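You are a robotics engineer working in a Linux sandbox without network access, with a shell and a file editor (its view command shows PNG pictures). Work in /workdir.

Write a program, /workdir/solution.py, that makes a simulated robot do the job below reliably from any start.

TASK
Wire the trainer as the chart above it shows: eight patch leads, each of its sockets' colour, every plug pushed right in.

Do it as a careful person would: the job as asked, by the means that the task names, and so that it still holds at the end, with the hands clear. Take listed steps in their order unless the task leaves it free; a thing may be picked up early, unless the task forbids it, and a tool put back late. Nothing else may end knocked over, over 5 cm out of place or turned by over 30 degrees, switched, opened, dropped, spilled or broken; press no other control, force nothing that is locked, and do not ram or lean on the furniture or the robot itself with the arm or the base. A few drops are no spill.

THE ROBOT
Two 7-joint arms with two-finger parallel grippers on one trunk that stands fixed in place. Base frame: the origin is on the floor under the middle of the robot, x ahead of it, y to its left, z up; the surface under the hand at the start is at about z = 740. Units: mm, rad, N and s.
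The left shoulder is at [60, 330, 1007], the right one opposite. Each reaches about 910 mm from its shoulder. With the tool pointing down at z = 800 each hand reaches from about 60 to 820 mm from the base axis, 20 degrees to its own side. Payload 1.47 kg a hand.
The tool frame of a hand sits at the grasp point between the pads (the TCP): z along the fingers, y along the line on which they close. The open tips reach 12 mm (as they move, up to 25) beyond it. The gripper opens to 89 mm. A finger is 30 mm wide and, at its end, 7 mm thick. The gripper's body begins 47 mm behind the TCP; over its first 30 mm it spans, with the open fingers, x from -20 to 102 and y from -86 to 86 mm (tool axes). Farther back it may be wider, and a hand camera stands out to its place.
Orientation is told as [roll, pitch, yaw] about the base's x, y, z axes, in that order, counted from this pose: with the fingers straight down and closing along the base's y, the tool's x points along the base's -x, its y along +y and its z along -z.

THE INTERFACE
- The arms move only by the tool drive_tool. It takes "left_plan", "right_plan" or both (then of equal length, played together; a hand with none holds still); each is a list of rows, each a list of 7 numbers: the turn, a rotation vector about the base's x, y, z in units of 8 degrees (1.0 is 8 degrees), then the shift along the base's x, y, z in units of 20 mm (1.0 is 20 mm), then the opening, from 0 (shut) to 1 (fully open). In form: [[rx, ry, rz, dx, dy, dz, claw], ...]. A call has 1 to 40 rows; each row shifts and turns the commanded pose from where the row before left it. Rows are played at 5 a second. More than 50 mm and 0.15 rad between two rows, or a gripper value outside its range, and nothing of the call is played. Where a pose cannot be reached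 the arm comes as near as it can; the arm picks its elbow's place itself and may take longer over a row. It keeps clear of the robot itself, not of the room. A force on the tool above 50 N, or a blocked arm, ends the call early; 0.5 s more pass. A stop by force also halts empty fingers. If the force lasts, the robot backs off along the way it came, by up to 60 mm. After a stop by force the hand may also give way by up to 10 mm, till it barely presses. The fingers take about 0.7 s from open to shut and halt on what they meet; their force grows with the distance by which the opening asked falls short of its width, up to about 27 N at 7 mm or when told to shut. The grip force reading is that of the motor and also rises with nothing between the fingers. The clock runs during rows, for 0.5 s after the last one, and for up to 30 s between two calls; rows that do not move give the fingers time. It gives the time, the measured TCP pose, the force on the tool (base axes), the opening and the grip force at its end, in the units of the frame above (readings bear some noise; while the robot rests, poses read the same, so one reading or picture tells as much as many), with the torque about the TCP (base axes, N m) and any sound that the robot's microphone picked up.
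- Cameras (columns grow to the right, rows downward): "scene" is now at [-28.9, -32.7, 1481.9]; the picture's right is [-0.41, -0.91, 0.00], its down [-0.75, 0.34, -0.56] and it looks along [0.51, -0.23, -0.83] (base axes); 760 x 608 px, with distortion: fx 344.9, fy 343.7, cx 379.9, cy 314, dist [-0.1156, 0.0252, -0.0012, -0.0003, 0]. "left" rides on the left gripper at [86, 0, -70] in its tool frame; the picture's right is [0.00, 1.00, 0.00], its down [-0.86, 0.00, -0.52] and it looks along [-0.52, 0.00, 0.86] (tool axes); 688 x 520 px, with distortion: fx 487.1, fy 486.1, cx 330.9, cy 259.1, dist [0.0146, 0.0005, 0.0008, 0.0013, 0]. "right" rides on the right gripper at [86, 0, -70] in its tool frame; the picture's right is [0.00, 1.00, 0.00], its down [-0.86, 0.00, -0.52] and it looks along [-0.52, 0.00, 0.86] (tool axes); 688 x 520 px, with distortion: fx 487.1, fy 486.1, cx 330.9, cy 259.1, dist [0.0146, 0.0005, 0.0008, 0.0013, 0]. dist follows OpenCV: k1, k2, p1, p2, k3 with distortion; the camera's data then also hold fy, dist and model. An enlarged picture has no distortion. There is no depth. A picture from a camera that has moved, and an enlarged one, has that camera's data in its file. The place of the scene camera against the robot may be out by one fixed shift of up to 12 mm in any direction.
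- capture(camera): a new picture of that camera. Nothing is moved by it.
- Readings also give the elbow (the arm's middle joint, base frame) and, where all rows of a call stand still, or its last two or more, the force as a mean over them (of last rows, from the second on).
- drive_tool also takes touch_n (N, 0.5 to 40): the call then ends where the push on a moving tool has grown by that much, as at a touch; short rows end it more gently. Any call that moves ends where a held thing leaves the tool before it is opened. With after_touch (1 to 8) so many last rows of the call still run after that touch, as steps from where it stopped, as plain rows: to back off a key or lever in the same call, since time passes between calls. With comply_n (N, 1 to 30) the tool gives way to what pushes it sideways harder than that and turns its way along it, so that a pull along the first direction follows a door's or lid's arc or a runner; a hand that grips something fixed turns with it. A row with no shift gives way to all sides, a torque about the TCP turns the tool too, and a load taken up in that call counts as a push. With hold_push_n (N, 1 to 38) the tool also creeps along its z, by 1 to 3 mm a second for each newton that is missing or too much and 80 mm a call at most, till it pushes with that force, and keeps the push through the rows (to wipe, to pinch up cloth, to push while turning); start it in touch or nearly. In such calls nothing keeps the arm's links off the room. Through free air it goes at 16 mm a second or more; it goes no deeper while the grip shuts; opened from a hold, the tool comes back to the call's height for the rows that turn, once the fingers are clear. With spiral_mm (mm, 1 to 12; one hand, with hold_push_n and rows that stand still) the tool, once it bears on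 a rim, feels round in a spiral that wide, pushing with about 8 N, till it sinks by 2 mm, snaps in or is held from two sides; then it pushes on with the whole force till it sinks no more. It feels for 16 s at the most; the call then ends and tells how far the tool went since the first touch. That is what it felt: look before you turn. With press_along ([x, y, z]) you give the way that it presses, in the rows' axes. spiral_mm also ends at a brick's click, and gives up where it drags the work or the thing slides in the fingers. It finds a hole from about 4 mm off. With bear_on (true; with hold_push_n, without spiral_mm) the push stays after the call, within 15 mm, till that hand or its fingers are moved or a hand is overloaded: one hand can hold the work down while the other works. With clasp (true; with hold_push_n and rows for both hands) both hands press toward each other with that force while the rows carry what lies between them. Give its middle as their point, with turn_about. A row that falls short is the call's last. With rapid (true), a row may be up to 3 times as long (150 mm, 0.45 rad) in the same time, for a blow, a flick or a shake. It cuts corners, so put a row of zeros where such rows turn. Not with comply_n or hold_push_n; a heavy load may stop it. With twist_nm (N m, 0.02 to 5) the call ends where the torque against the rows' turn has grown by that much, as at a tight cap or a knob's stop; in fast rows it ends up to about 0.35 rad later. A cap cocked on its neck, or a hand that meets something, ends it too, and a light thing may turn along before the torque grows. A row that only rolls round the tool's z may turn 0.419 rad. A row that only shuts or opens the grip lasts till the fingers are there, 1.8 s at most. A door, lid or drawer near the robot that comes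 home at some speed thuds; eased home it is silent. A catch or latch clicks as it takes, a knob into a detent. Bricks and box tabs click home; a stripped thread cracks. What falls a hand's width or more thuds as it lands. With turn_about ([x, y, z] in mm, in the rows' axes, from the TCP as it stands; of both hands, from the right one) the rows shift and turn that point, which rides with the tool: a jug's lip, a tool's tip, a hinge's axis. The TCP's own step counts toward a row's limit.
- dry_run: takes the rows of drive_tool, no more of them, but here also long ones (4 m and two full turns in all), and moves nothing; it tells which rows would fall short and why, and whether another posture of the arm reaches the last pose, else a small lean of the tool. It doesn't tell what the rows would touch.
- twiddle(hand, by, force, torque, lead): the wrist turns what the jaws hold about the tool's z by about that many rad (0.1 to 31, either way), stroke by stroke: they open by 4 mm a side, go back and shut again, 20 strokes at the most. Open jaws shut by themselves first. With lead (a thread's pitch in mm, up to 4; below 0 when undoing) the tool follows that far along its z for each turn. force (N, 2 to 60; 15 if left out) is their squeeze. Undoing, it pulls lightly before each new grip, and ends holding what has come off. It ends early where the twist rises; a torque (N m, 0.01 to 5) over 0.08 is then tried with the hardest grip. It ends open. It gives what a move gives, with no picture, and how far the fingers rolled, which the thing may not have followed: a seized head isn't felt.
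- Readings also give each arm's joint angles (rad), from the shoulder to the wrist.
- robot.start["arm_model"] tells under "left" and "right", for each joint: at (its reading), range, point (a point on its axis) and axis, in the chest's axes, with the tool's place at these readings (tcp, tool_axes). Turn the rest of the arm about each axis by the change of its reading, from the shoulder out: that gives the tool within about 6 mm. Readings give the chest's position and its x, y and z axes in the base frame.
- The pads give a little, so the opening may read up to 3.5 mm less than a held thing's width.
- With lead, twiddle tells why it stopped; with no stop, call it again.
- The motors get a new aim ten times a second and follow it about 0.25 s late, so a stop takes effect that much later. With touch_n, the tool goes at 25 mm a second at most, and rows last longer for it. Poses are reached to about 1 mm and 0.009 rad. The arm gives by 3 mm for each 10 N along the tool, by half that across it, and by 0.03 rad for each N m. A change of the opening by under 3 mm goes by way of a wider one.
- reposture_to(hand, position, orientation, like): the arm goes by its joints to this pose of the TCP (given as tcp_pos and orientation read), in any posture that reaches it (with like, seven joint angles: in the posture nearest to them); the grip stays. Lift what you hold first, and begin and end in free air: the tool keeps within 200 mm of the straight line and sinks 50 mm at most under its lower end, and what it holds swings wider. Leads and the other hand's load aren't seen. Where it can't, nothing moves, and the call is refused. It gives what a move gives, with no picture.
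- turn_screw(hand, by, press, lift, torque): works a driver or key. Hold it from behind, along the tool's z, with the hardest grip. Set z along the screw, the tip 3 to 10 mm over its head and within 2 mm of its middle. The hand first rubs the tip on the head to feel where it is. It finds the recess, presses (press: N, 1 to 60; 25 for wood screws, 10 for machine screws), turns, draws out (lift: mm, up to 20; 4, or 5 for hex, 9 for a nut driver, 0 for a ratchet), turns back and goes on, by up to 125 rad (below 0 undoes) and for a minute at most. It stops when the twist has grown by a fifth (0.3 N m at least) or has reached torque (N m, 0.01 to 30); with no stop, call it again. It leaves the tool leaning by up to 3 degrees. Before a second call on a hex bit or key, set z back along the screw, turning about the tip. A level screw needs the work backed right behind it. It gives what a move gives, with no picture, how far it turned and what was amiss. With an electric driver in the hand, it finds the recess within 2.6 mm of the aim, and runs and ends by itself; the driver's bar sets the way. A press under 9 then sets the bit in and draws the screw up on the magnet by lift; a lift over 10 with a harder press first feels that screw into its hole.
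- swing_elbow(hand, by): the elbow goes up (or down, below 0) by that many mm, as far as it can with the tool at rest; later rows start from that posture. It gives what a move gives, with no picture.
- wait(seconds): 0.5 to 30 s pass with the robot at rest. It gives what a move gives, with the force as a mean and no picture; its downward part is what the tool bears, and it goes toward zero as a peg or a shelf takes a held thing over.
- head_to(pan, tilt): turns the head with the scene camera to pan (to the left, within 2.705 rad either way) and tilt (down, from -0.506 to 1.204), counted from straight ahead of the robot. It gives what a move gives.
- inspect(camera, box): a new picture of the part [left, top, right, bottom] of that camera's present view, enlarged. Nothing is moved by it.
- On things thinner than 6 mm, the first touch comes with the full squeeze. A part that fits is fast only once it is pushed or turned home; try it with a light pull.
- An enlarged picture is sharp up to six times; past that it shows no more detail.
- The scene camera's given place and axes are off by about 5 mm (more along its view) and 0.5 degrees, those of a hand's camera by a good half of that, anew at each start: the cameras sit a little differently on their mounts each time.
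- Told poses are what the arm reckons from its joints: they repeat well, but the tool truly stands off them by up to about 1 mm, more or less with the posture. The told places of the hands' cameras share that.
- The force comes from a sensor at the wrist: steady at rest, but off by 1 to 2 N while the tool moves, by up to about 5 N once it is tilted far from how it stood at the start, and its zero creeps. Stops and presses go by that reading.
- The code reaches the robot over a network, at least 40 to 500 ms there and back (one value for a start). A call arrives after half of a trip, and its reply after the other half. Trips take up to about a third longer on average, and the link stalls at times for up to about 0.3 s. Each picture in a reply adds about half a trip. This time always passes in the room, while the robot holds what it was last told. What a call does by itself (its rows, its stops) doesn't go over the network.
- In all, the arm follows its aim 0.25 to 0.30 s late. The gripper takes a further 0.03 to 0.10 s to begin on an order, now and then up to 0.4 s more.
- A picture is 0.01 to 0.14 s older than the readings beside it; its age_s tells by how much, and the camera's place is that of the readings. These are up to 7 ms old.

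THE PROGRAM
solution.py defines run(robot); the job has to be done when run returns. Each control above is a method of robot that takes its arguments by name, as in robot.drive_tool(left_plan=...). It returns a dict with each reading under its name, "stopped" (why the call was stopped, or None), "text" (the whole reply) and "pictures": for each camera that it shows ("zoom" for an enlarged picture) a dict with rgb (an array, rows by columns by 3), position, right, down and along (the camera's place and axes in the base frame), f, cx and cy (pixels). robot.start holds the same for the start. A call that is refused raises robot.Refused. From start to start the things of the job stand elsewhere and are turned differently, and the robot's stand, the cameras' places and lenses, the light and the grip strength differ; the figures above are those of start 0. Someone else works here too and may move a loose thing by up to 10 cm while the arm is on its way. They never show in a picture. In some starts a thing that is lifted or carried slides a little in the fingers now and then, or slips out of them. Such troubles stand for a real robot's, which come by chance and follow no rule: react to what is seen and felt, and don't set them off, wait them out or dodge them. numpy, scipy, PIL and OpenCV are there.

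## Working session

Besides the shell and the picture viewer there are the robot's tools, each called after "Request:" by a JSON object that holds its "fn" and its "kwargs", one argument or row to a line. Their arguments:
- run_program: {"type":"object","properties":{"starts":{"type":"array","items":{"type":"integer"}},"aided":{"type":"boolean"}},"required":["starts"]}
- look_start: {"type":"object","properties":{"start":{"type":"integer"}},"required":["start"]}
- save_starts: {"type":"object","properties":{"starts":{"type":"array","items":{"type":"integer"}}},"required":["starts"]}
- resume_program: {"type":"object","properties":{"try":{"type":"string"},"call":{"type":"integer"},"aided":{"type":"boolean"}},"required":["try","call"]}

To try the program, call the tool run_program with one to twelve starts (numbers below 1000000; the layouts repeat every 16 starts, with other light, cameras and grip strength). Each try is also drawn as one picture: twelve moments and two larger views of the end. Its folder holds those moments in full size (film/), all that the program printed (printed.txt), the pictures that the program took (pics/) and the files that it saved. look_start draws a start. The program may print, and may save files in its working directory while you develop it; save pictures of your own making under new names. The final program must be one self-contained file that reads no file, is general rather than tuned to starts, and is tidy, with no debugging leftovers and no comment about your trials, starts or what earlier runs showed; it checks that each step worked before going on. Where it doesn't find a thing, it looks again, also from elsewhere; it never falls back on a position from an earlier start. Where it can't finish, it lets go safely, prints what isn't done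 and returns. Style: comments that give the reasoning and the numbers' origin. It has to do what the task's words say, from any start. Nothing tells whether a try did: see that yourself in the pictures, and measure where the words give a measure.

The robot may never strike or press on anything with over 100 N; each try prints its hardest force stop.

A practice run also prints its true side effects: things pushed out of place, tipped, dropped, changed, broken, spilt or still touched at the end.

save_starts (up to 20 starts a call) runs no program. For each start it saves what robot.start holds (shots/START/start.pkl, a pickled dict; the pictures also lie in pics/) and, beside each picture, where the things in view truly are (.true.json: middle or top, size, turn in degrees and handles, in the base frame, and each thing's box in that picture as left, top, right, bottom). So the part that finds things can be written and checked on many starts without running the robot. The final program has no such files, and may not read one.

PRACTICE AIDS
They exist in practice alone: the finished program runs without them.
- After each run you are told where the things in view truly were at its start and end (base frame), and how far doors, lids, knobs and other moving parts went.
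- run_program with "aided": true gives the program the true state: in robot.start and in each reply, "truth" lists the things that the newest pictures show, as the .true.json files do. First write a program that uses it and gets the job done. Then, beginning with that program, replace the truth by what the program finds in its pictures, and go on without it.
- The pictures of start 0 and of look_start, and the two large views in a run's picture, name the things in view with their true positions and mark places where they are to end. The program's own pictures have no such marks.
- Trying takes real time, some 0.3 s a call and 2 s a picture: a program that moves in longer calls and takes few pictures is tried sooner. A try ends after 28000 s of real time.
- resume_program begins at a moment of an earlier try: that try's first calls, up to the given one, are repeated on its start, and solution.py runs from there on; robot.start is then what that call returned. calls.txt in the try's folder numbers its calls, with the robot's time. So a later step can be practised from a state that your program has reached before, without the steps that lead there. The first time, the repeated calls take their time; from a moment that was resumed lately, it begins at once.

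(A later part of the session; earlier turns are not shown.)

```bash
cd /workdir && cat src/50_rig.py src/55_plans.py
```

```text
class Setback(Exception):
    """A step didn't work. The job then gets clear, looks again and goes on from what it finds."""


class Plan:
    """Ways for an arm through a line of poses: the postures in which they begin and end, and the
    cost of the worst posture on each. `pose` is the last pose, `cost` that of the best way."""

    def __init__(self, hand, first, last, costs, pose):
        self.hand, self.first, self.last, self.costs, self.pose = hand, first, last, costs, pose
        self.cost = costs.min(initial=np.inf)


class Rig:
    """The robot's controls, in terms of poses (position, axes) and postures."""

    def __init__(self, robot):
        self.robot, self.now = robot, dict(robot.start)
        self.arms = {h: Arm(robot.start, h) for h in HANDS}
        self.claw = {h: float(np.clip(self.width(h) / FULL_OPEN, 0, 1)) for h in HANDS}
        self.aim = {h: self.pose(h) for h in HANDS}     # the commanded poses, from which rows count
        self.parked = set()
        self.bench = None
        self.loops = []         # middles of the plugged leads' cords, which free travel keeps off
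        self.rng = np.random.default_rng(2)
        self.mounts = {}
        for hand in HANDS:
            picture = self.picture(hand)
            self.mounts[hand] = Mount(picture, self.pose(hand))
            self.mounts[hand].learn(picture, self.width(hand))

    def call(self, name, **args):
        reply = getattr(self.robot, name)(**args)
        self.now.update(reply)
        DEV_call(self, name, args, reply)  # DEV
        return reply

    def pose(self, hand):
        return (np.array(self.now[hand + "_tcp_pos"], float),
                Rotation.from_euler("xyz", self.now[hand + "_orientation"]).as_matrix() @ TOOL_DOWN)

    def joints(self, hand):
        return np.array(self.now[hand + "_joint angles"], float)

    def width(self, hand):
        return self.now[hand + "_grip_width"]

    def force(self, hand):
        return np.array(self.now[hand + "_ft_force"], float)

    def picture(self, camera):
        return self.call("capture", camera=camera)["pictures"][camera]

    def look(self, hand):
        picture, mount = self.picture(hand), self.mounts[hand]
        if not mount.known and self.width(hand) > FULL_OPEN - 3:
            mount.learn(picture, self.width(hand))
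        return mount.view(picture, self.pose(hand), self.width(hand))

    def zoom(self, box):
        return View(self.call("inspect", camera="scene", box=[int(b) for b in box])["pictures"]["zoom"])

    def drive(self, hand, poses, speed=150.0, opening=None, rest=0, gently=False, **options):
        """Move the tool along straight lines through the poses, at about `speed` mm/s; `gently`, so
        that a hanging lead doesn't swing. Returns False if the move was stopped."""
        if opening is not None:
            self.claw[hand] = float(np.clip(opening / FULL_OPEN, 0, 1))
        path = [self.aim[hand]]
        for goal in poses:
            path += line_of_poses(path[-1], goal, min(speed / 5, 45), min(speed / 1100 + 0.02, 0.14))
        path = (eased(path) if gently else path) + path[-1:] * rest
        for part in (path[k:k + 41] for k in range(0, len(path) - 1, 40)):
            rows = [[*(Rotation.from_matrix(b[1] @ a[1].T).as_rotvec(degrees=True) / 8).tolist(),
                     *((b[0] - a[0]) / 20).tolist(), self.claw[hand]] for a, b in zip(part, part[1:])]
            reply = self.call("drive_tool", **{hand + "_plan": rows}, **options)
            self.aim[hand] = part[-1]
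            if "on the row's line" in reply["text"]:
                # After a touch the commanded pose stays on the way, as far along as the tool got.
                fine = part[:1] + [p for a, b in zip(part, part[1:]) for p in line_of_poses(a, b, 0.2)]
                self.aim[hand] = min(fine, key=lambda p: np.linalg.norm(p[0] - self.pose(hand)[0]))
            elif reply["stopped"] or "now the measured" in reply["text"]:
                self.aim[hand] = self.pose(hand)
            DEV_err(self, hand)  # DEV
            if reply["stopped"]:
                return False
        return True

    def grip(self, hand, opening):
        self.drive(hand, [], opening=opening, rest=1)

    def heard(self, sound):
        return any(line.startswith("heard") and sound in line for line in self.now["text"].splitlines())

    def reposture(self, hand, q):
        """Go to a posture by the joints. False if the robot refuses."""
        position, axes = self.arms[hand].pose(q)
        try:
            reply = self.call("reposture_to", hand=hand, position=position.tolist(), like=list(map(float, q)),
                              orientation=Rotation.from_matrix(axes @ TOOL_DOWN).as_euler("xyz").tolist())
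        except self.robot.Refused as refusal:
            DEV_log("refused", refusal)  # DEV
            return False
        self.aim[hand] = self.pose(hand) if reply["stopped"] else (position, axes)
        DEV_err(self, hand)  # DEV
        if reply["stopped"]:
            raise Setback("the %s arm was stopped: %s" % (hand, reply["stopped"]))
        return True

    def gaps(self, hand, Q, travelling=False):
        """Clearance of the links and of the hand. A plan for later leaves out an arm that will be
        parked by then, and the cords, between which the fingers have to work."""
        centres, radii = self.arms[OTHER[hand]].bulk(self.joints(OTHER[hand]))
        if travelling:
            centres, radii = np.vstack([centres] + self.loops), np.r_[radii, [60.0] * len(self.loops)]
        return self.arms[hand].clearance(Q, self.bench, (centres, radii) if travelling or OTHER[hand] in self.parked else None)

    def posture_cost(self, hand, Q, hand_gap):
        links, tool = self.gaps(hand, Q)
        cost = self.arms[hand].strain(Q) + np.clip(40 - links, 0, None) / 15
        return np.where((links > 8) & (tool > hand_gap), cost, np.inf)

    def plan(self, hand, poses, hand_gap=2.0, keep=20):
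        """The ways in which an arm can carry its tool along straight lines through the poses."""
        Q = self.arms[hand].postures(poses[0], self.joints(hand))
        costs, chosen = self.posture_cost(hand, Q, hand_gap) if len(Q) else np.zeros(0), []
        for k in np.argsort(costs):
            if np.isfinite(costs[k]) and all(np.abs(Q[k] - Q[j]).max() > 0.3 for j in chosen):
                chosen.append(k)
        chosen = chosen[:keep]
        return self.extend(Plan(hand, Q[chosen], Q[chosen], costs[chosen], poses[0]), poses[1:], hand_gap)

    def extend(self, plan, poses, hand_gap=2.0):
        """The ways of a plan that get on through further poses."""
        for pose in poses:
            if not len(plan.costs):
                break
            steps, good = self.arms[plan.hand].follow(plan.last, line_of_poses(plan.pose, pose, 35, 0.2))
            along = self.posture_cost(plan.hand, steps.reshape(-1, 7), hand_gap).reshape(steps.shape[:2])
            costs = np.maximum(plan.costs, along.max(0))
            good &= np.isfinite(costs)
            plan = Plan(plan.hand, plan.first[good], steps[-1][good], costs[good], pose)
        return plan

    def can_drive(self, hand, poses):
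        """Whether the arm gets through these poses from its present posture."""
        here = self.joints(hand)[None]
        return self.extend(Plan(hand, here, here, np.zeros(1), self.aim[hand]), poses, 0.0).cost < np.inf

    def swivel_costs(self, starts, plan, anchor):
        """What it costs to go from each of some postures to each beginning of a plan by turning all
        joints evenly, with a plug in hand whose cord ends at `anchor`. The tool must keep near the
        straight way and turn little more than it has to, else the cord winds round the fingers."""
        share, shape = np.linspace(0, 1, 9)[:, None], (len(starts), len(plan.first), 9)
        Q = starts[:, None, None] + (plan.first - starts[:, None])[:, :, None] * share
        tcp, axes = (v.reshape(shape + v.shape[1:]) for v in self.arms[plan.hand].chain(Q.reshape(-1, 7))[:2])

        def angles(A, B):
            return np.arccos(np.clip(((A * B).sum((-2, -1)) - 1) / 2, -1, 1))

        held = usual_hold(None)
        stray = np.linalg.norm(tcp - tcp[:, :, :1] * (1 - share) - tcp[:, :, -1:] * share, axis=3).max(2)
        detour = angles(axes[:, :, 1:], axes[:, :, :-1]).sum(2) - angles(axes[:, :, 0], axes[:, :, -1])
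        stretch = np.linalg.norm(tcp + axes @ held.at(PLUG_LEN) - anchor, axis=3).max(2)
        height = self.bench.gap(tcp + axes @ held.at(-PIN_LEN)).min(2)
        costs = (stray / 80) ** 2 + (detour / 0.6) ** 2 + np.clip(stretch - 230, 0, None) / 10 + np.clip(65 - height, 0, None) / 6
        costs[(costs > 12) | (stretch > CORD_LEN - 5) | (axes[..., 2, 2].max(2) > 0.2)] = np.inf
        near = np.isfinite(costs)
        if near.any():
            links, tool = self.gaps(plan.hand, Q[near].reshape(-1, 7))
            costs[near] += np.where(((links > 8) & (tool > 12)).reshape(-1, 9).all(1), 0, np.inf)
        return costs + plan.costs

    def link(self, plan, following, anchor):
        """The ways of a plan from whose end the arm can swivel on into another plan."""
        if max(plan.cost, following.cost) == np.inf:
            return Plan(plan.hand, plan.first[:0], plan.last[:0], plan.costs[:0], following.pose)
        costs = np.maximum(plan.costs, self.swivel_costs(plan.last, following, anchor).min(1))
        good = np.isfinite(costs)
        return Plan(plan.hand, plan.first[good], plan.last[good], costs[good], following.pose)

    def swivel(self, plan, anchor):
        """Turn the hand, with a plug in it, to the beginning of a plan."""
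        for skip in range(3):
            costs = self.swivel_costs(self.joints(plan.hand)[None], plan, anchor)[0]
            k = np.argsort(costs)[min(skip, len(costs) - 1)]
            DEV_log("swivel", round(costs[k], 1), round(plan.costs[k], 1), self.joints(plan.hand), plan.first[k])  # DEV
            if costs[k] < np.inf and self.leg(plan.hand, plan.first[k]):
                return
        raise Setback("the %s hand can't be turned with the lead in it" % plan.hand)

    def effort(self, hand, Q):
        """A cost for the way from the present posture: the big joints count most."""
        return np.linalg.norm((Q - self.joints(hand)) * [1, 1, 0.8, 0.8, 0.5, 0.5, 0.35], axis=-1)

    def route(self, hand, goal):
        """Postures to pass on the way to `goal`, each reached by turning all joints evenly.
        None if no way is found."""
        arm, start = self.arms[hand], self.joints(hand)
        links, tool = self.gaps(hand, np.array([start, goal]), True)
        need_links, need_tool = min(15, links.min() - 3), min(35, tool.min() - 3)

        def clear(A, B):
            n = int(np.abs(B - A).max() / 0.12) + 3
            Q = (A + (B - A) * np.linspace(0, 1, n)[:, None, None]).reshape(-1, 7)
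            links, tool = self.gaps(hand, Q, True)
            return ((links > need_links) & (tool > need_tool)).reshape(n, -1).all(0)

        if clear(start[None], goal[None])[0]:
            return [goal]
        for spread in (0.2, 0.35, 0.6, 0.6, 1.0, 1.0):
            # Postures strewn about the straight way; one, or two in turn, are tried as a detour.
            share = self.rng.uniform(0.1, 0.9, (400, 1))
            via = np.clip(start + (goal - start) * share + self.rng.normal(size=(400, 7)) * spread,
                          arm.limits[:, 0] + 0.15, arm.limits[:, 1] - 0.15)
            via = via[clear(via, via)]
            via = via[np.argsort(np.linalg.norm(via - start, axis=1) + np.linalg.norm(via - goal, axis=1))[:60]]
            if not len(via):
                continue
            first, last = clear(start[None], via), clear(via, goal[None])
            if (first & last).any():
                return [via[(first & last).argmax()], goal]
            pairs = np.array([(a, b) for a in via[first][:10] for b in via[last][:10]])
            if len(pairs):
                linked = clear(pairs[:, 0], pairs[:, 1])
                if linked.any():
                    return [*pairs[linked.argmax()], goal]
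        return None

    def travel(self, hand, goals, costs):
        """Go through free air to the best of these postures that has a way to it. False if none has."""
        for k in np.argsort(costs + 0.7 * self.effort(hand, goals))[:4]:
            stops = self.route(hand, goals[k])
            if stops is not None and all(self.leg(hand, q) for q in stops):
                return True
        return False

    def leg(self, hand, q, splits=2):
        """reposture_to strays from an even turn of the joints where that takes the tool 200 mm
        off the straight line or 50 mm under it, so such a leg is halved."""
        start = self.joints(hand)
        if np.abs(q - start).max() < 0.02:
            return True
        path = self.arms[hand].chain(np.linspace(start, q, 11))[0]
        stray = np.linalg.norm(path - np.linspace(path[0], path[-1], 11), axis=1).max()
        if stray < 170 and path[:, 2].min() > path[[0, -1], 2].min() - 40 and self.reposture(hand, q):
            return np.abs(self.joints(hand) - q).max() < 0.6
        return splits > 0 and self.leg(hand, (self.joints(hand) + q) / 2, splits - 1) and self.leg(hand, q, splits - 1)

    def reach(self, hand, options):
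        """Travel to the best of [(pose, cost)] in free air."""
        goals, costs = np.zeros((0, 7)), np.zeros(0)
        for pose, extra in sorted(options, key=lambda o: o[1]):
            if len(goals) and (costs + 0.7 * self.effort(hand, goals)).min() < extra + 0.7:
                break
            plan = self.plan(hand, [pose], 30, keep=5)
            if len(plan.costs):
                clear = np.minimum(*self.gaps(hand, plan.first, True)) > 8
                goals, costs = np.vstack([goals, plan.first[clear]]), np.r_[costs, plan.costs[clear] + extra]
        return self.travel(hand, goals, costs)

    def look_at(self, hand, target, distance, tilts=(15, 30, 45), swing=20):
        """A picture of a point from above, tilted toward the wall by one of `tilts`, or None."""
        mount, options = self.mounts[hand], []
        for tilt, turned in itertools.product(tilts, (0, -swing, swing, -2 * swing, 2 * swing)):
            way = turn(UP, turned) @ self.bench.way([1, 0, 0])
            along = np.sin(np.radians(tilt)) * way - np.cos(np.radians(tilt)) * UP
            right = np.cross(UP, way)
            axes = np.column_stack([right, np.cross(along, right), along]) @ mount.axes.T
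            options.append(((target - along * distance - axes @ mount.eye, axes),
                            abs(tilt - tilts[0]) / 20 + abs(turned) / 25))
        return self.look(hand) if self.reach(hand, options) else None


# The fingers meet a plug at 60 degrees: steeper, the gripper would touch the trainer's face when
# the plug is in; flatter, the camera would touch the bench when it is picked up.
SLANT = 60.0
GRIP_BEHIND = 19.0      # the fingertip's middle behind the plug's face: 6 mm spare at the socket
OPEN, RELEASE = 26.0, 17.0      # openings that fit between a lead's plugs, and between sockets
CROWDED = 30.0          # square mm of other leads under the fingers: about a third of a crossing cord
HANG = 287.0            # how far a plug is lifted when the lead's other pin leaves the bench
ARC = 26.0              # the cord arcs out of a level plug, and hangs this far behind its tail
READY = 150.0           # the height at which the hand has room to swivel over the bench
DRAG = 70.0             # a plug dragged by a little more than its length lies in line with the pull


def grasp_pose(plug, bench, slant=SLANT, twist=0.0):
    """The tool's pose round a lying plug, with the lowest corner of its pads on the bench."""
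    axes = turn(UP, twist) @ hold_frame(plug.pin * [1, 1, 0], UP, slant)
    tip = plug.at(GRIP_BEHIND)
    tip[2] = bench.origin[2] + PAD_CORNER[0] * abs(axes[2, 0])
    return tip - PAD_CORNER[2] * axes[:, 2], axes


def hover_pose(grasp):
    """From here the camera sees the plug ahead of the fingertips."""
    return grasp[0] + 16 * UP - 80 * grasp[1][:, 2], grasp[1]


def shifted(pose, shift):
    return pose[0] + shift, pose[1]


def hanging_pose(bench, below, pin, height):
    """The tool's pose that holds a plug level along `pin`, with its cord hanging over a point."""
    return shifted(grasp_pose(Plug(None, below + (ARC + PLUG_LEN) * pin, pin), bench), height * UP)


def laying_poses(bench, free, pin):
    """With the held plug along `pin`: lower the hanging one and drag it till it lies as `free`.
    At the end the cord is nearly taut; it reaches farther if the held plug's tail points down it."""
    touch = free.at(-PIN_LEN - DRAG)
    return [hanging_pose(bench, touch, pin, HANG + 30), hanging_pose(bench, touch, pin, HANG - 10),
            hanging_pose(bench, free.at(PLUG_LEN + 147 - 27 * pin @ free.pin), pin, 180)]


def as_held(plug, pose):
    """A plug in the axes of the tool."""
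    return Plug(plug.colour, (plug.face - pose[0]) @ pose[1], plug.pin @ pose[1])


def usual_hold(colour, slant=SLANT):
    plug = Plug(colour, BODY_R * UP, [1, 0, 0])
    return as_held(plug, grasp_pose(plug, Bench(np.zeros(3), 0), slant))


def slant_of(held):
    return np.degrees(np.arctan2(-held.pin[0], held.pin[2]))


def pin_pose(held, tip, pin, back):
    """The tool's pose that puts the held plug's pin tip at a point, pointing along `pin`."""
    axes = hold_frame(pin, back, slant_of(held))
    return tip - axes @ held.at(-PIN_LEN), axes


class WayIn:
    """How a hand comes to a socket: it leans over the face toward `back`, which is
    `azimuth` degrees from up the slope toward the left."""

    def __init__(self, bench, hand, socket, azimuth):
        self.bench, self.hand, self.socket, self.azimuth = bench, hand, socket, azimuth
        self.hole, self.out = bench.point(SOCKETS[socket]), bench.way(FACE_N)
        self.back = bench.way(turn(FACE_N, azimuth) @ FACE_UP)
        self.aside = np.cross(self.out, self.back)
        self.plan = None            # for the arm, from the entry in and out again

    def pose(self, held, out, back=0.0, aside=0.0):
        """The tool's pose with the pin's tip so many mm from the socket's mouth."""
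        return pin_pose(held, self.hole + out * self.out + back * self.back + aside * self.aside,
                        -self.out, self.back)

    def standoff(self, held, aside=0.0):
        """Here the camera sees the socket past the plug, and bare face behind the plug."""
        return self.pose(held, 25, 42, aside + (0 if self.socket < 8 else -8 * np.sign(self.azimuth)))

    def entry(self):
        """Where the way in begins: above the plugs that are in, and the arcs of their cords."""
        held = usual_hold(None)
        position, axes = self.standoff(held)
        height = self.bench.local(position + axes @ held.at(-PIN_LEN))[2]
        return position + self.bench.way([-40, 0, (192 if self.socket < 8 else 130) - height]), axes

    def ready(self, plug):
        """Before the hand swivels to the entry, it holds its plug level in front of the trainer,
        between the socket and a lying plug."""
        x, y, _ = self.bench.local(plug.at(PLUG_LEN))
        return self.bench.point([min(x, -150), (2 * SOCKETS[self.socket, 1] + y) / 3, 0])

    def way_out(self, pose):
        """Back along the fingers to where the plug can be seen, then clear of the cords."""
        seen = shifted(pose, -55 * pose[1][:, 2])
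        return [seen, shifted(seen, 35 * self.back + 35 * self.out + 45 * UP)]

    def in_and_out(self, held):
        seated = self.pose(held, -PIN_LEN)
        return [self.standoff(held), seated, *self.way_out(seated)]

    def room(self, plugged):
        """How far the opening fingers stay from the plugs in other sockets."""
        if not plugged:
            return np.inf
        heights = np.arange(0, PLUG_LEN + 1, 3.0)
        position, axes = self.pose(usual_hold(None), -PIN_LEN)
        x, y, z = ((self.bench.point(SOCKETS[list(plugged), None] + heights[:, None] * FACE_N) - position) @ axes).T
        # Half the gripper's width along the tool, from pictures: pad, finger, its joint, knuckles.
        half = RELEASE / 2 + np.interp(z, [-47, -30, -20, -16, 7, 9], [42, 20, 20, 13.5, 13.5, 7])
        gaps = np.array([np.abs(x) - np.where(z > -47, 15, 20), np.abs(y) - half, z - PAD_CORNER[2]])
        radius = np.interp(heights, [BODY_LEN, PLUG_LEN], [BODY_R, TAIL_R])[:, None]
        return (np.linalg.norm(np.maximum(gaps, 0), axis=0) - radius).min()


class Litter:
    """What the newest pictures showed lying on the bench: a map for each colour, and the plugs."""

    CELL = 2.0

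    def __init__(self):
        self.corner = np.array([BENCH_FRONT - 30, -660.0])
        x, y = np.meshgrid(np.arange(self.corner[0], BENCH_BACK, self.CELL),
                           np.arange(self.corner[1], -self.corner[1], self.CELL), indexing="ij")
        self.cells = np.stack([x, y, np.full_like(x, 3.0)], -1)
        self.maps = {colour: np.zeros(x.shape, bool) for colour in COLOURS}
        self.plugs = []

    def note(self, view, bench, plugged):
        """Take in a picture. Returns the plugs that it shows."""
        free = 1 - hidden_mask(view, bench, plugged)
        free[[0, -1]] = free[:, [0, -1]] = 0
        plane = bench.point(self.cells)
        seen = (view.sample(free, plane) > 0) & (np.linalg.norm(plane - view.eye, axis=2) < 700)
        for colour, chance in view.colours().items():
            self.maps[colour][seen] = view.sample(chance, plane)[seen] > 0.25
        found = lying_plugs(view, bench, plugged)
        for plug in found:
            plug.crowding = crowding(view, bench, plug)
        self.plugs = found + [p for p in self.plugs
                              if not seen[self.index(bench, p.at(np.array([-5, 20, 45])))].all()
                              and all(np.linalg.norm(p.at(15) - q.at(15)) > 12 for q in found)]
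        return found

    def index(self, bench, points):
        k = np.rint((bench.local(points)[..., :2] - self.corner) / self.CELL).astype(int)
        return tuple(np.moveaxis(np.clip(k, 0, np.array(self.cells.shape[:2]) - 1), -1, 0))

    def joined(self, bench, plug):
        """The cells that its colour runs on to from a plug, and the other plugs there, nearest first."""
        # Grown by a cell or two, a cord is still in one piece where another one crosses it.
        parts = ndimage.label(ndimage.binary_dilation(self.maps[plug.colour], iterations=2))[0]
        mine = np.isin(parts, parts[self.index(bench, plug.at(np.arange(5, 40, 5)))]) & (parts > 0)
        others = [p for p in self.plugs if p.colour == plug.colour and mine[self.index(bench, p.at(15))]
                  and np.linalg.norm(p.at(15) - plug.at(15)) > 12]
        return mine, sorted(others, key=lambda p: np.linalg.norm(p.face - plug.face))

    def without(self, bench, plug):
        """The litter as it will be once the lead of a plug is lifted."""
        (cells, others), rest = self.joined(bench, plug), copy.copy(self)
        if len(others) < 2:
            rest.maps = {**self.maps, plug.colour: self.maps[plug.colour] & ~cells}
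        rest.plugs = [p for p in self.plugs if p not in others[:1] and np.linalg.norm(p.at(15) - plug.at(15)) > 12]
        return rest

    def room(self, colours=COLOURS):
        """For each cell, the distance to the nearest lead."""
        return cv2.distanceTransform(1 - np.any([self.maps[c] for c in colours], axis=0).astype(np.uint8),
                                     cv2.DIST_L2, 3).clip(0, 500) * self.CELL


def crowding(view, bench, plug):
    """About how many square mm of other leads lie on a plug or where the fingers come down."""
    own = cv2.dilate(hull_mask(view, [plug.rims()]), np.ones((3, 3), np.uint8),
                     iterations=int(np.ceil(1.5 * view.K[0, 0] / np.linalg.norm(plug.face - view.eye))))
    other = np.max([chance * (1 - own) if colour == plug.colour else chance
                    for colour, chance in view.colours().items()], axis=0)
    behind, aside = np.arange(6.0, 39), np.arange(-21.0, 22)
    points = plug.at(behind)[:, None] + aside[:, None] * np.cross(UP, plug.pin) - 3 * UP
    # Ahead of their lowest corners the fingers slope up over a cord that lies flat.
    return float(view.sample(other, points).sum(1) @ np.where(behind > 24, 1.0, 0.4))
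```

```bash
cd /workdir && sed -n 1,340p src/60_job.py
```

```text
# How a lead is handled on the way to its first socket: the arm's plan, the poses that lift the lead,
# carry it over and lay its free plug down, and that plug as it is to lie.
Laying = namedtuple("Laying", "cost plan lift over lay free")


class Job:
    """Each lead is lifted by one plug, which goes into the lower socket; on the way there its other
    plug is laid in front of the trainer, from where it is taken to the upper socket. So one hand is
    enough for a lead, and the two take turns."""

    def __init__(self, robot):
        self.rig = Rig(robot)
        self.litter = Litter()
        self.colours, self.pairs = [None] * 16, None
        self.plugged = set()        # sockets that have their plug
        self.laid = {}              # socket: where its lead's free plug is expected
        self.failed = []            # plugs as they lay when a try to take them failed
        self.held = None            # the plug last gripped, in the tool's axes
        self.near = {}              # hand: the bench frame as its camera last saw it from close by

    @property
    def bench(self):
        return self.rig.bench

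    # ---- finding the trainer and reading the chart ----

    def wide_views(self):
        """Pictures in which to seek the trainer, from more and more places."""
        rig = self.rig
        view = View(rig.robot.start["pictures"]["scene"])
        middle = [*view.size * 0.25, *view.size * 0.75]
        yield view
        yield rig.zoom(middle)
        for hand in HANDS:
            yield rig.look(hand)
        for hand in HANDS:
            # The hands start high over the bench, and may be what hides it.
            rig.drive(hand, [shifted(rig.pose(hand), [-30, 130 * SIDE[hand], 20])])
            yield rig.look(hand)
        yield rig.zoom(middle)
        for tilt in (0.9, 0.6):
            for pan in (0.0, 0.45, -0.45, 0.9, -0.9):
                rig.call("head_to", pan=pan, tilt=tilt)
                yield rig.zoom(middle)

    def note_colours(self, view, bench):
        self.colours = [new or old for old, new in zip(self.colours, socket_colours(view, bench))]

    def find_bench(self):
        """Find the trainer roughly, then to a millimetre with a hand's camera."""
        rig = self.rig
        rough = next((b for b in (find_trainer(v, BENCH_Z) for v in self.wide_views()) if b), None)
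        if rough is None:
            raise Setback("the trainer isn't in sight")
        rig.bench = Bench([*rough.origin[:2], BENCH_Z], rough.yaw)
        first = HANDS[int(rough.origin[1] < 0)]
        for (distance, aside), hand in itertools.product(((420, 30), (470, 70)), (first, OTHER[first])):
            self.begin(hand)
            view = rig.look_at(hand, self.bench.point([-60, aside * SIDE[hand], 50]), distance, (30, 15, 45), 40)
            bench = view and find_trainer(view, BENCH_Z)
            if bench:
                self.note_colours(view, bench)
                rig.bench = refit_bench(bench, [(view, ring_pixels(view, bench, self.colours))])
                self.litter.note(view, self.bench, ())
                DEV_log("bench", self.bench.origin, np.degrees(self.bench.yaw))  # DEV
                return
        raise Setback("no hand's camera could make out the sockets")

    def scene_view(self, corners):
        """An enlarged picture of these bench-frame points, with the head turned to them."""
        rig, corners = self.rig, self.bench.point(corners)
        way = corners.mean(0) - View(rig.robot.start["pictures"]["scene"]).eye
        rig.call("head_to", pan=float(np.arctan2(way[1], way[0])),
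                 tilt=float(min(1.2, np.arctan2(-way[2], np.hypot(*way[:2])))))
        view = View(rig.picture("scene"))
        uv = view.project(corners)
        return rig.zoom([*np.maximum(uv.min(0) - 8, 0), *np.minimum(uv.max(0) + 8, view.size)])

    def learn_chart(self):
        for hand in HANDS:
            self.park(hand)
        corners = [(x, y, z) for x, z in ((BOX_FRONT, 20), (BENCH_BACK, 440)) for y in (-CHART_SIDE, CHART_SIDE)]
        for hand in (None,) + HANDS:
            if hand is None:
                view = self.scene_view(corners)
                # The scene camera's place is too uncertain to go by the bench frame of the hands.
                bench = find_trainer(view, BENCH_Z) or self.bench
            else:
                self.begin(hand)
                view = self.rig.look_at(hand, self.bench.point(CHART_FOOT + 90 * CHART_UP), 500, (60, 50, 70))
                bench = self.bench
            if view:
                self.note_colours(view, bench)
                self.pairs = read_chart(view, bench, self.colours)
                if self.pairs:
                    return
        raise Setback("the chart can't be read")

    # ---- taking turns ----

    def park(self, hand):
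        """Put a hand high up at its own side, out of the other one's way and out of the picture."""
        if hand not in self.rig.parked and self.rig.reach(hand, [
                ((self.bench.point([x, y * SIDE[hand], 350]), TOOL_DOWN), (560 - y) / 80 + abs(x + 150) / 150)
                for x in (-60, -150, -260) for y in (560, 490, 420)]):
            self.rig.parked.add(hand)

    def begin(self, hand):
        self.park(OTHER[hand])
        self.rig.parked.discard(hand)

    def at_work(self):
        """The hands, the one that is out first."""
        return sorted(HANDS, key=lambda h: h in self.rig.parked)

    def go(self, hand, poses, speed=150.0, **options):
        """Drive through the poses, and make sure that the tool got there."""
        rig = self.rig
        if not rig.drive(hand, poses, speed, **options):
            raise Setback("the %s hand was stopped: %s" % (hand, rig.now["stopped"]))
        position, axes = rig.pose(hand)
        if np.linalg.norm(position - poses[-1][0]) > 6 or angle_between(axes, poses[-1][1]) > 0.06:
            raise Setback("the %s hand fell short of its pose" % hand)

    def holding(self, hand):
        """A plug's 13 mm read as about 12 between the pads."""
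        return self.rig.claw[hand] == 0 and self.rig.width(hand) > 9

    def check_hold(self, hand):
        if not self.holding(hand):
            raise Setback("the %s plug slipped out of the fingers" % self.held.colour)

    # ---- plugs on the bench ----

    def survey(self, hand, spot, distance=440, **options):
        """Look at a part of the bench. Returns the picture and the plugs that lie there."""
        view = self.rig.look_at(hand, self.bench.point([*spot, 0]), distance, **options)
        found = self.litter.note(view, self.bench, self.plugged) if view else []
        DEV_log("survey", np.round(spot), " ".join("%s(%d,%d) %.2f c%d" % (p.colour[0], *self.bench.local(p.face)[:2], p.outline, p.crowding) for p in found))  # DEV
        return view, found

    def plan_taking(self, hand, plug, onward=lambda grasp: [], **style):
        """A plan from over a lying plug, round it, and on through the poses onward(grasp)."""
        grasp = grasp_pose(plug, self.bench, **style)
        return self.rig.plan(hand, [hover_pose(grasp), grasp, *onward(grasp)])

    def failures(self, plug):
        return sum(np.linalg.norm(p.at(15) - plug.at(15)) < 8 and p.pin @ plug.pin > 0.9 for p in self.failed)

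    def look_closely(self, hand, plug):
        """A lying plug as seen from just over it. A step to the side uncovers it if its cord is in the way."""
        rig, hover, sightings = self.rig, self.rig.aim[hand], []
        for aside in (0, 14, -14):
            if aside:
                self.go(hand, [shifted(hover, aside * hover[1][:, 1] + 10 * UP)], 80)
            view = rig.look(hand)
            for seen in self.litter.note(view, self.bench, self.plugged):
                if seen.colour == plug.colour and np.linalg.norm(seen.at(15) - plug.at(15)) < 18 and seen.pin @ plug.pin > 0.9:
                    sightings.append(seen)
                    DEV_log("close look", seen.face - plug.face, seen.outline, "crowding", round(seen.crowding))  # DEV
            if any(p.outline > 0.6 and p.crowding < CROWDED for p in sightings):
                break
        if not sightings:
            raise Setback("the %s plug isn't where it was" % plug.colour)
        best = max(sightings, key=lambda p: p.outline)
        best.crowding = min(p.crowding for p in sightings)
        return best

    def take(self, plug, plan, crowd_limit, **style):
        """Pick up a lying plug."""
        rig, hand = self.rig, plan.hand
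        self.begin(hand)
        self.failed.append(plug)
        opening = OPEN + 0.6 * abs(style.get("twist", 0))
        if abs(rig.width(hand) - opening) > 3:
            rig.grip(hand, opening)
        if not rig.travel(hand, plan.first, plan.costs):
            raise Setback("no way to the %s plug" % plug.colour)
        plug = self.look_closely(hand, plug)
        if plug.crowding > crowd_limit:
            raise Setback("another lead lies against the %s plug" % plug.colour)
        grasp = grasp_pose(plug, self.bench, **style)
        # The last stretch, a little more than the height of two plugs, is felt for.
        self.go(hand, [shifted(grasp, 28 * UP)], 110)
        touched = not rig.drive(hand, [shifted(grasp, 8 * UP)], 25, touch_n=4.0) or not rig.drive(hand, [shifted(grasp, -5 * UP)], 15, touch_n=2.0)
        DEV_log("touch", touched, rig.pose(hand)[0] - grasp[0])  # DEV
        if rig.pose(hand)[0][2] - grasp[0][2] > 5.5:
            raise Setback("the fingers came down on something")
        rig.grip(hand, 0)
        if not self.holding(hand) or rig.width(hand) > 14.5:
            rig.grip(hand, opening)
            raise Setback("the fingers didn't close on the %s plug alone" % plug.colour)
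        self.failed.pop()
        self.held = usual_hold(plug.colour, style.get("slant", SLANT))

    def places(self, hand, colour, spots, pin):
        """Ways to lay a plug that now points along `pin` at one of the spots (x, y, cost), best first:
        little turned, clear of other leads, and pointing away from the hand's own side."""
        room, found = self.litter.room(), []
        inward = self.bench.way([0, -SIDE[hand], 0])
        for (x, y, cost), swing in itertools.product(spots, (0, -20, 20, -45, 45, -90, 90, 135, -135, 180)):
            place = Plug(colour, self.bench.point([x, y, BODY_R]), turn(UP, swing) @ (pin * [1, 1, 0]))
            clear = room[self.litter.index(self.bench, place.at(np.arange(-10, 50, 10)))].min()
            if self.bench.local(place.at(PLUG_LEN))[0] > BENCH_FRONT + 40:
                found.append((cost + abs(swing) / 60 + max(0, 40 - clear) / 5 + 2 * (1 - inward @ place.pin), place))
        return [place for _, place in sorted(found, key=lambda p: p[0])]

    def spots_near(self, hand, point, least):
        """Spots at a hand's side of the trainer, at least so far from a point; the nearest cost least."""
        here = self.bench.local(point)
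        spots = [(x, y * SIDE[hand]) for x in range(-190, -60, 30) for y in range(40, 400, 30) if x < -125 or y > 230]
        return [(x, y, np.hypot(x - here[0], y - here[1]) / 120) for x, y in spots
                if np.hypot(x - here[0], y - here[1]) >= least]

    def spots_below(self, socket):
        """Spots in front of the trainer that a lead in this socket reaches with slack."""
        return [(x, SOCKETS[socket, 1] + y, abs(x + 170) / 40 + abs(abs(y) - 130) / 100)
                for x in (-150, -170, -190) for y in range(-180, 181, 30)]

    def put_down(self, hand, grasp):
        """Lower the held plug from just over this pose, let it go and back off."""
        rig = self.rig
        rig.drive(hand, [shifted(grasp, -3 * UP)], 20, touch_n=2.0)
        rig.grip(hand, OPEN)
        self.go(hand, [shifted(rig.aim[hand], 16 * UP), hover_pose(grasp)], 120)

    def move_plug(self, hand, plug, spots, usable):
        """Take a plug by any grip that reaches it, and lay it at the best of the spots at which
        usable(plug) holds. Returns it as it was laid, or None if there is no way."""
        styles = sorted((abs(slant - 70) / 30 + abs(twist) / 12 + (slant > 90), slant, twist)
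                        for slant in (60, 75, 90, 105, 120) for twist in (0, -15, 15, -30, 30))
        styles = list(itertools.islice((dict(slant=s, twist=t) for _, s, t in styles
                                        if self.plan_taking(hand, plug, slant=s, twist=t).cost < 7), 4))
        places = filter(usable, self.places(hand, plug.colour, spots, plug.pin)[:24]) if styles else ()
        for place, style in ((p, s) for p in itertools.islice(places, 4) for s in styles):
            # Closing fingers turn the plug square to themselves, so the twist isn't put down with it.
            target = grasp_pose(place, self.bench, style["slant"])

            def onward(grasp):
                return [shifted(grasp, 60 * UP), shifted(target, 60 * UP), shifted(target, 16 * UP)]

            plan = self.plan_taking(hand, plug, onward, **style)
            if plan.cost < 7:
                DEV_log("move plug", plug.colour, self.bench.local(plug.face), "to", self.bench.local(place.face), place.pin, style, plan.cost)  # DEV
                self.take(plug, plan, np.inf, **style)
                self.go(hand, onward(self.rig.aim[hand]), 120)
                self.put_down(hand, target)
                return place
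        return None

    def set_aside(self, hand, socket):
        """Lay the held plug on the bench, under a socket. Returns it as it was laid."""
        rig, bench = self.rig, self.bench
        pose = rig.pose(hand)
        x, _, z = bench.local(pose[0])
        clear = [shifted(pose, bench.way(30 * FACE_N)),
                 shifted(pose, bench.way([min(-20, -150 - x), 0, max(20, 190 - z)]))]
        pin = pose[1] @ self.held.pin
        for place in self.places(hand, self.held.colour, self.spots_below(socket), pin + 2 * pose[1][:, 2])[:60]:
            target = grasp_pose(place, bench)
            poses = clear + [shifted(target, 70 * UP), shifted(target, 22 * UP)]
            if rig.can_drive(hand, poses):
                self.go(hand, poses, 100)
                self.put_down(hand, target)
                return place
        # The hand can't be turned to lay it flat: it lets go as low as it gets.
        rig.drive(hand, clear, 100)
        rig.drive(hand, [shifted(clear[-1], -bench.local(clear[-1][0])[2] * UP)], 25, touch_n=3.0)
        rig.grip(hand, OPEN)
        return Plug(self.held.colour, rig.pose(hand)[0], pin)

    # ---- sockets ----

    def way_in(self, socket, hand):
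        """The best way for a hand into a socket, between the plugs already there, or None."""
        held, liked = usual_hold(None), (35 if socket < 8 else 80)
        options = []
        for azimuth in (90, 80, 70, 55, 47, 40, 33, 25, 15, 0, -20, -38, -75):
            way = WayIn(self.bench, hand, socket, azimuth * SIDE[hand])
            room = way.room(self.plugged - {socket})
            if room > (2.5 if socket < 8 else -1):
                options.append((abs(azimuth - liked) / 20 + max(0, 8 - room) / 4, way))
        best = (np.inf, None)
        for cost, way in sorted(options, key=lambda o: o[0]):
            if cost < best[0]:
                way.plan = self.rig.plan(hand, [way.entry(), *way.in_and_out(held)], keep=30)
                best = min(best, (cost + way.plan.cost, way), key=lambda o: o[0])
        DEV_log("way in", socket, hand, round(best[0], 1), best[1] and best[1].azimuth)  # DEV
        return best[1] if best[0] < 9 else None

    def ways_in(self, socket, first):
        ways = [way for way in (self.way_in(socket, hand) for hand in (first, OTHER[first])) if way]
        if not ways:
            raise Setback("neither hand can get at socket %d" % socket)
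        return ways

    def line_up(self, way):
        """From the standoff, measure the socket and how the plug sits in the fingers."""
        rig, hand = self.rig, way.hand
        bench, held = self.near.get(hand, self.bench), None
        free = [s for s in range(16) if s not in self.plugged and np.linalg.norm(SOCKETS[s] - SOCKETS[way.socket]) < 130]
        # The lead's own cord may hide the socket; a step to the side uncovers it.
        for aside in (0, 13, -13):
            self.go(hand, [way.standoff(self.held, aside)], 80)
            self.check_hold(hand)
            view = rig.look(hand)
            held = held or gripped_plug(view, rig.pose(hand), usual_hold(self.held.colour))
            rings = ring_pixels(view, bench, self.colours, free)
            if rings:
                bench = self.near[hand] = refit_bench(bench, [(view, rings)], free_yaw=False)
            way.hole = bench.point(SOCKETS[way.socket])
            if way.socket in rings:
                way.hole = view.on_plane(rings[way.socket], way.hole, way.out)[0]
            DEV_log("rings", list(rings), "bench", bench.origin - self.bench.origin, "hole", way.hole - bench.point(SOCKETS[way.socket]))  # DEV
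            if held and (way.socket in rings or len(rings) > 3):
                break
        if held is None or not 48 < slant_of(held) < 76 or not rig.can_drive(hand, way.in_and_out(held)):
            raise Setback("the %s plug sits badly in the fingers" % self.held.colour)
        self.held = held

    def tip(self, way):
        """The held pin's tip from the socket's mouth: how deep in, how far back, how far aside."""
        position, axes = self.rig.pose(way.hand)
        return np.array([-way.out, way.back, way.aside]) @ (position + axes @ self.held.at(-PIN_LEN) - way.hole)

    def probe(self, way, hops):
        """Feel for the socket at each of the offsets in turn. Returns the one at which the pin went in.
        The pin is lifted between tries, since sliding it over the face turns the plug in the fingers."""
        rig, hand, clear = self.rig, way.hand, 9.0
        for hop in hops:
            self.go(hand, [way.pose(self.held, clear, *hop)], 60)
            before = self.tip(way)  # DEV
            # A pin that misses stops dead at the face; one that is in slides on with 2 to 3 N.
            rig.drive(hand, [way.pose(self.held, -9, *hop)], 9, touch_n=6.0)
            DEV_log("probe", hop, "from", before, "to", self.tip(way), "F", np.array([-way.out, way.back, way.aside]) @ rig.force(hand))  # DEV
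            self.check_hold(hand)
            if self.tip(way)[0] > 5:
                return hop
            clear = 4.5 - self.tip(way)[0]
            self.go(hand, [way.pose(self.held, clear, *hop)], 40)
```

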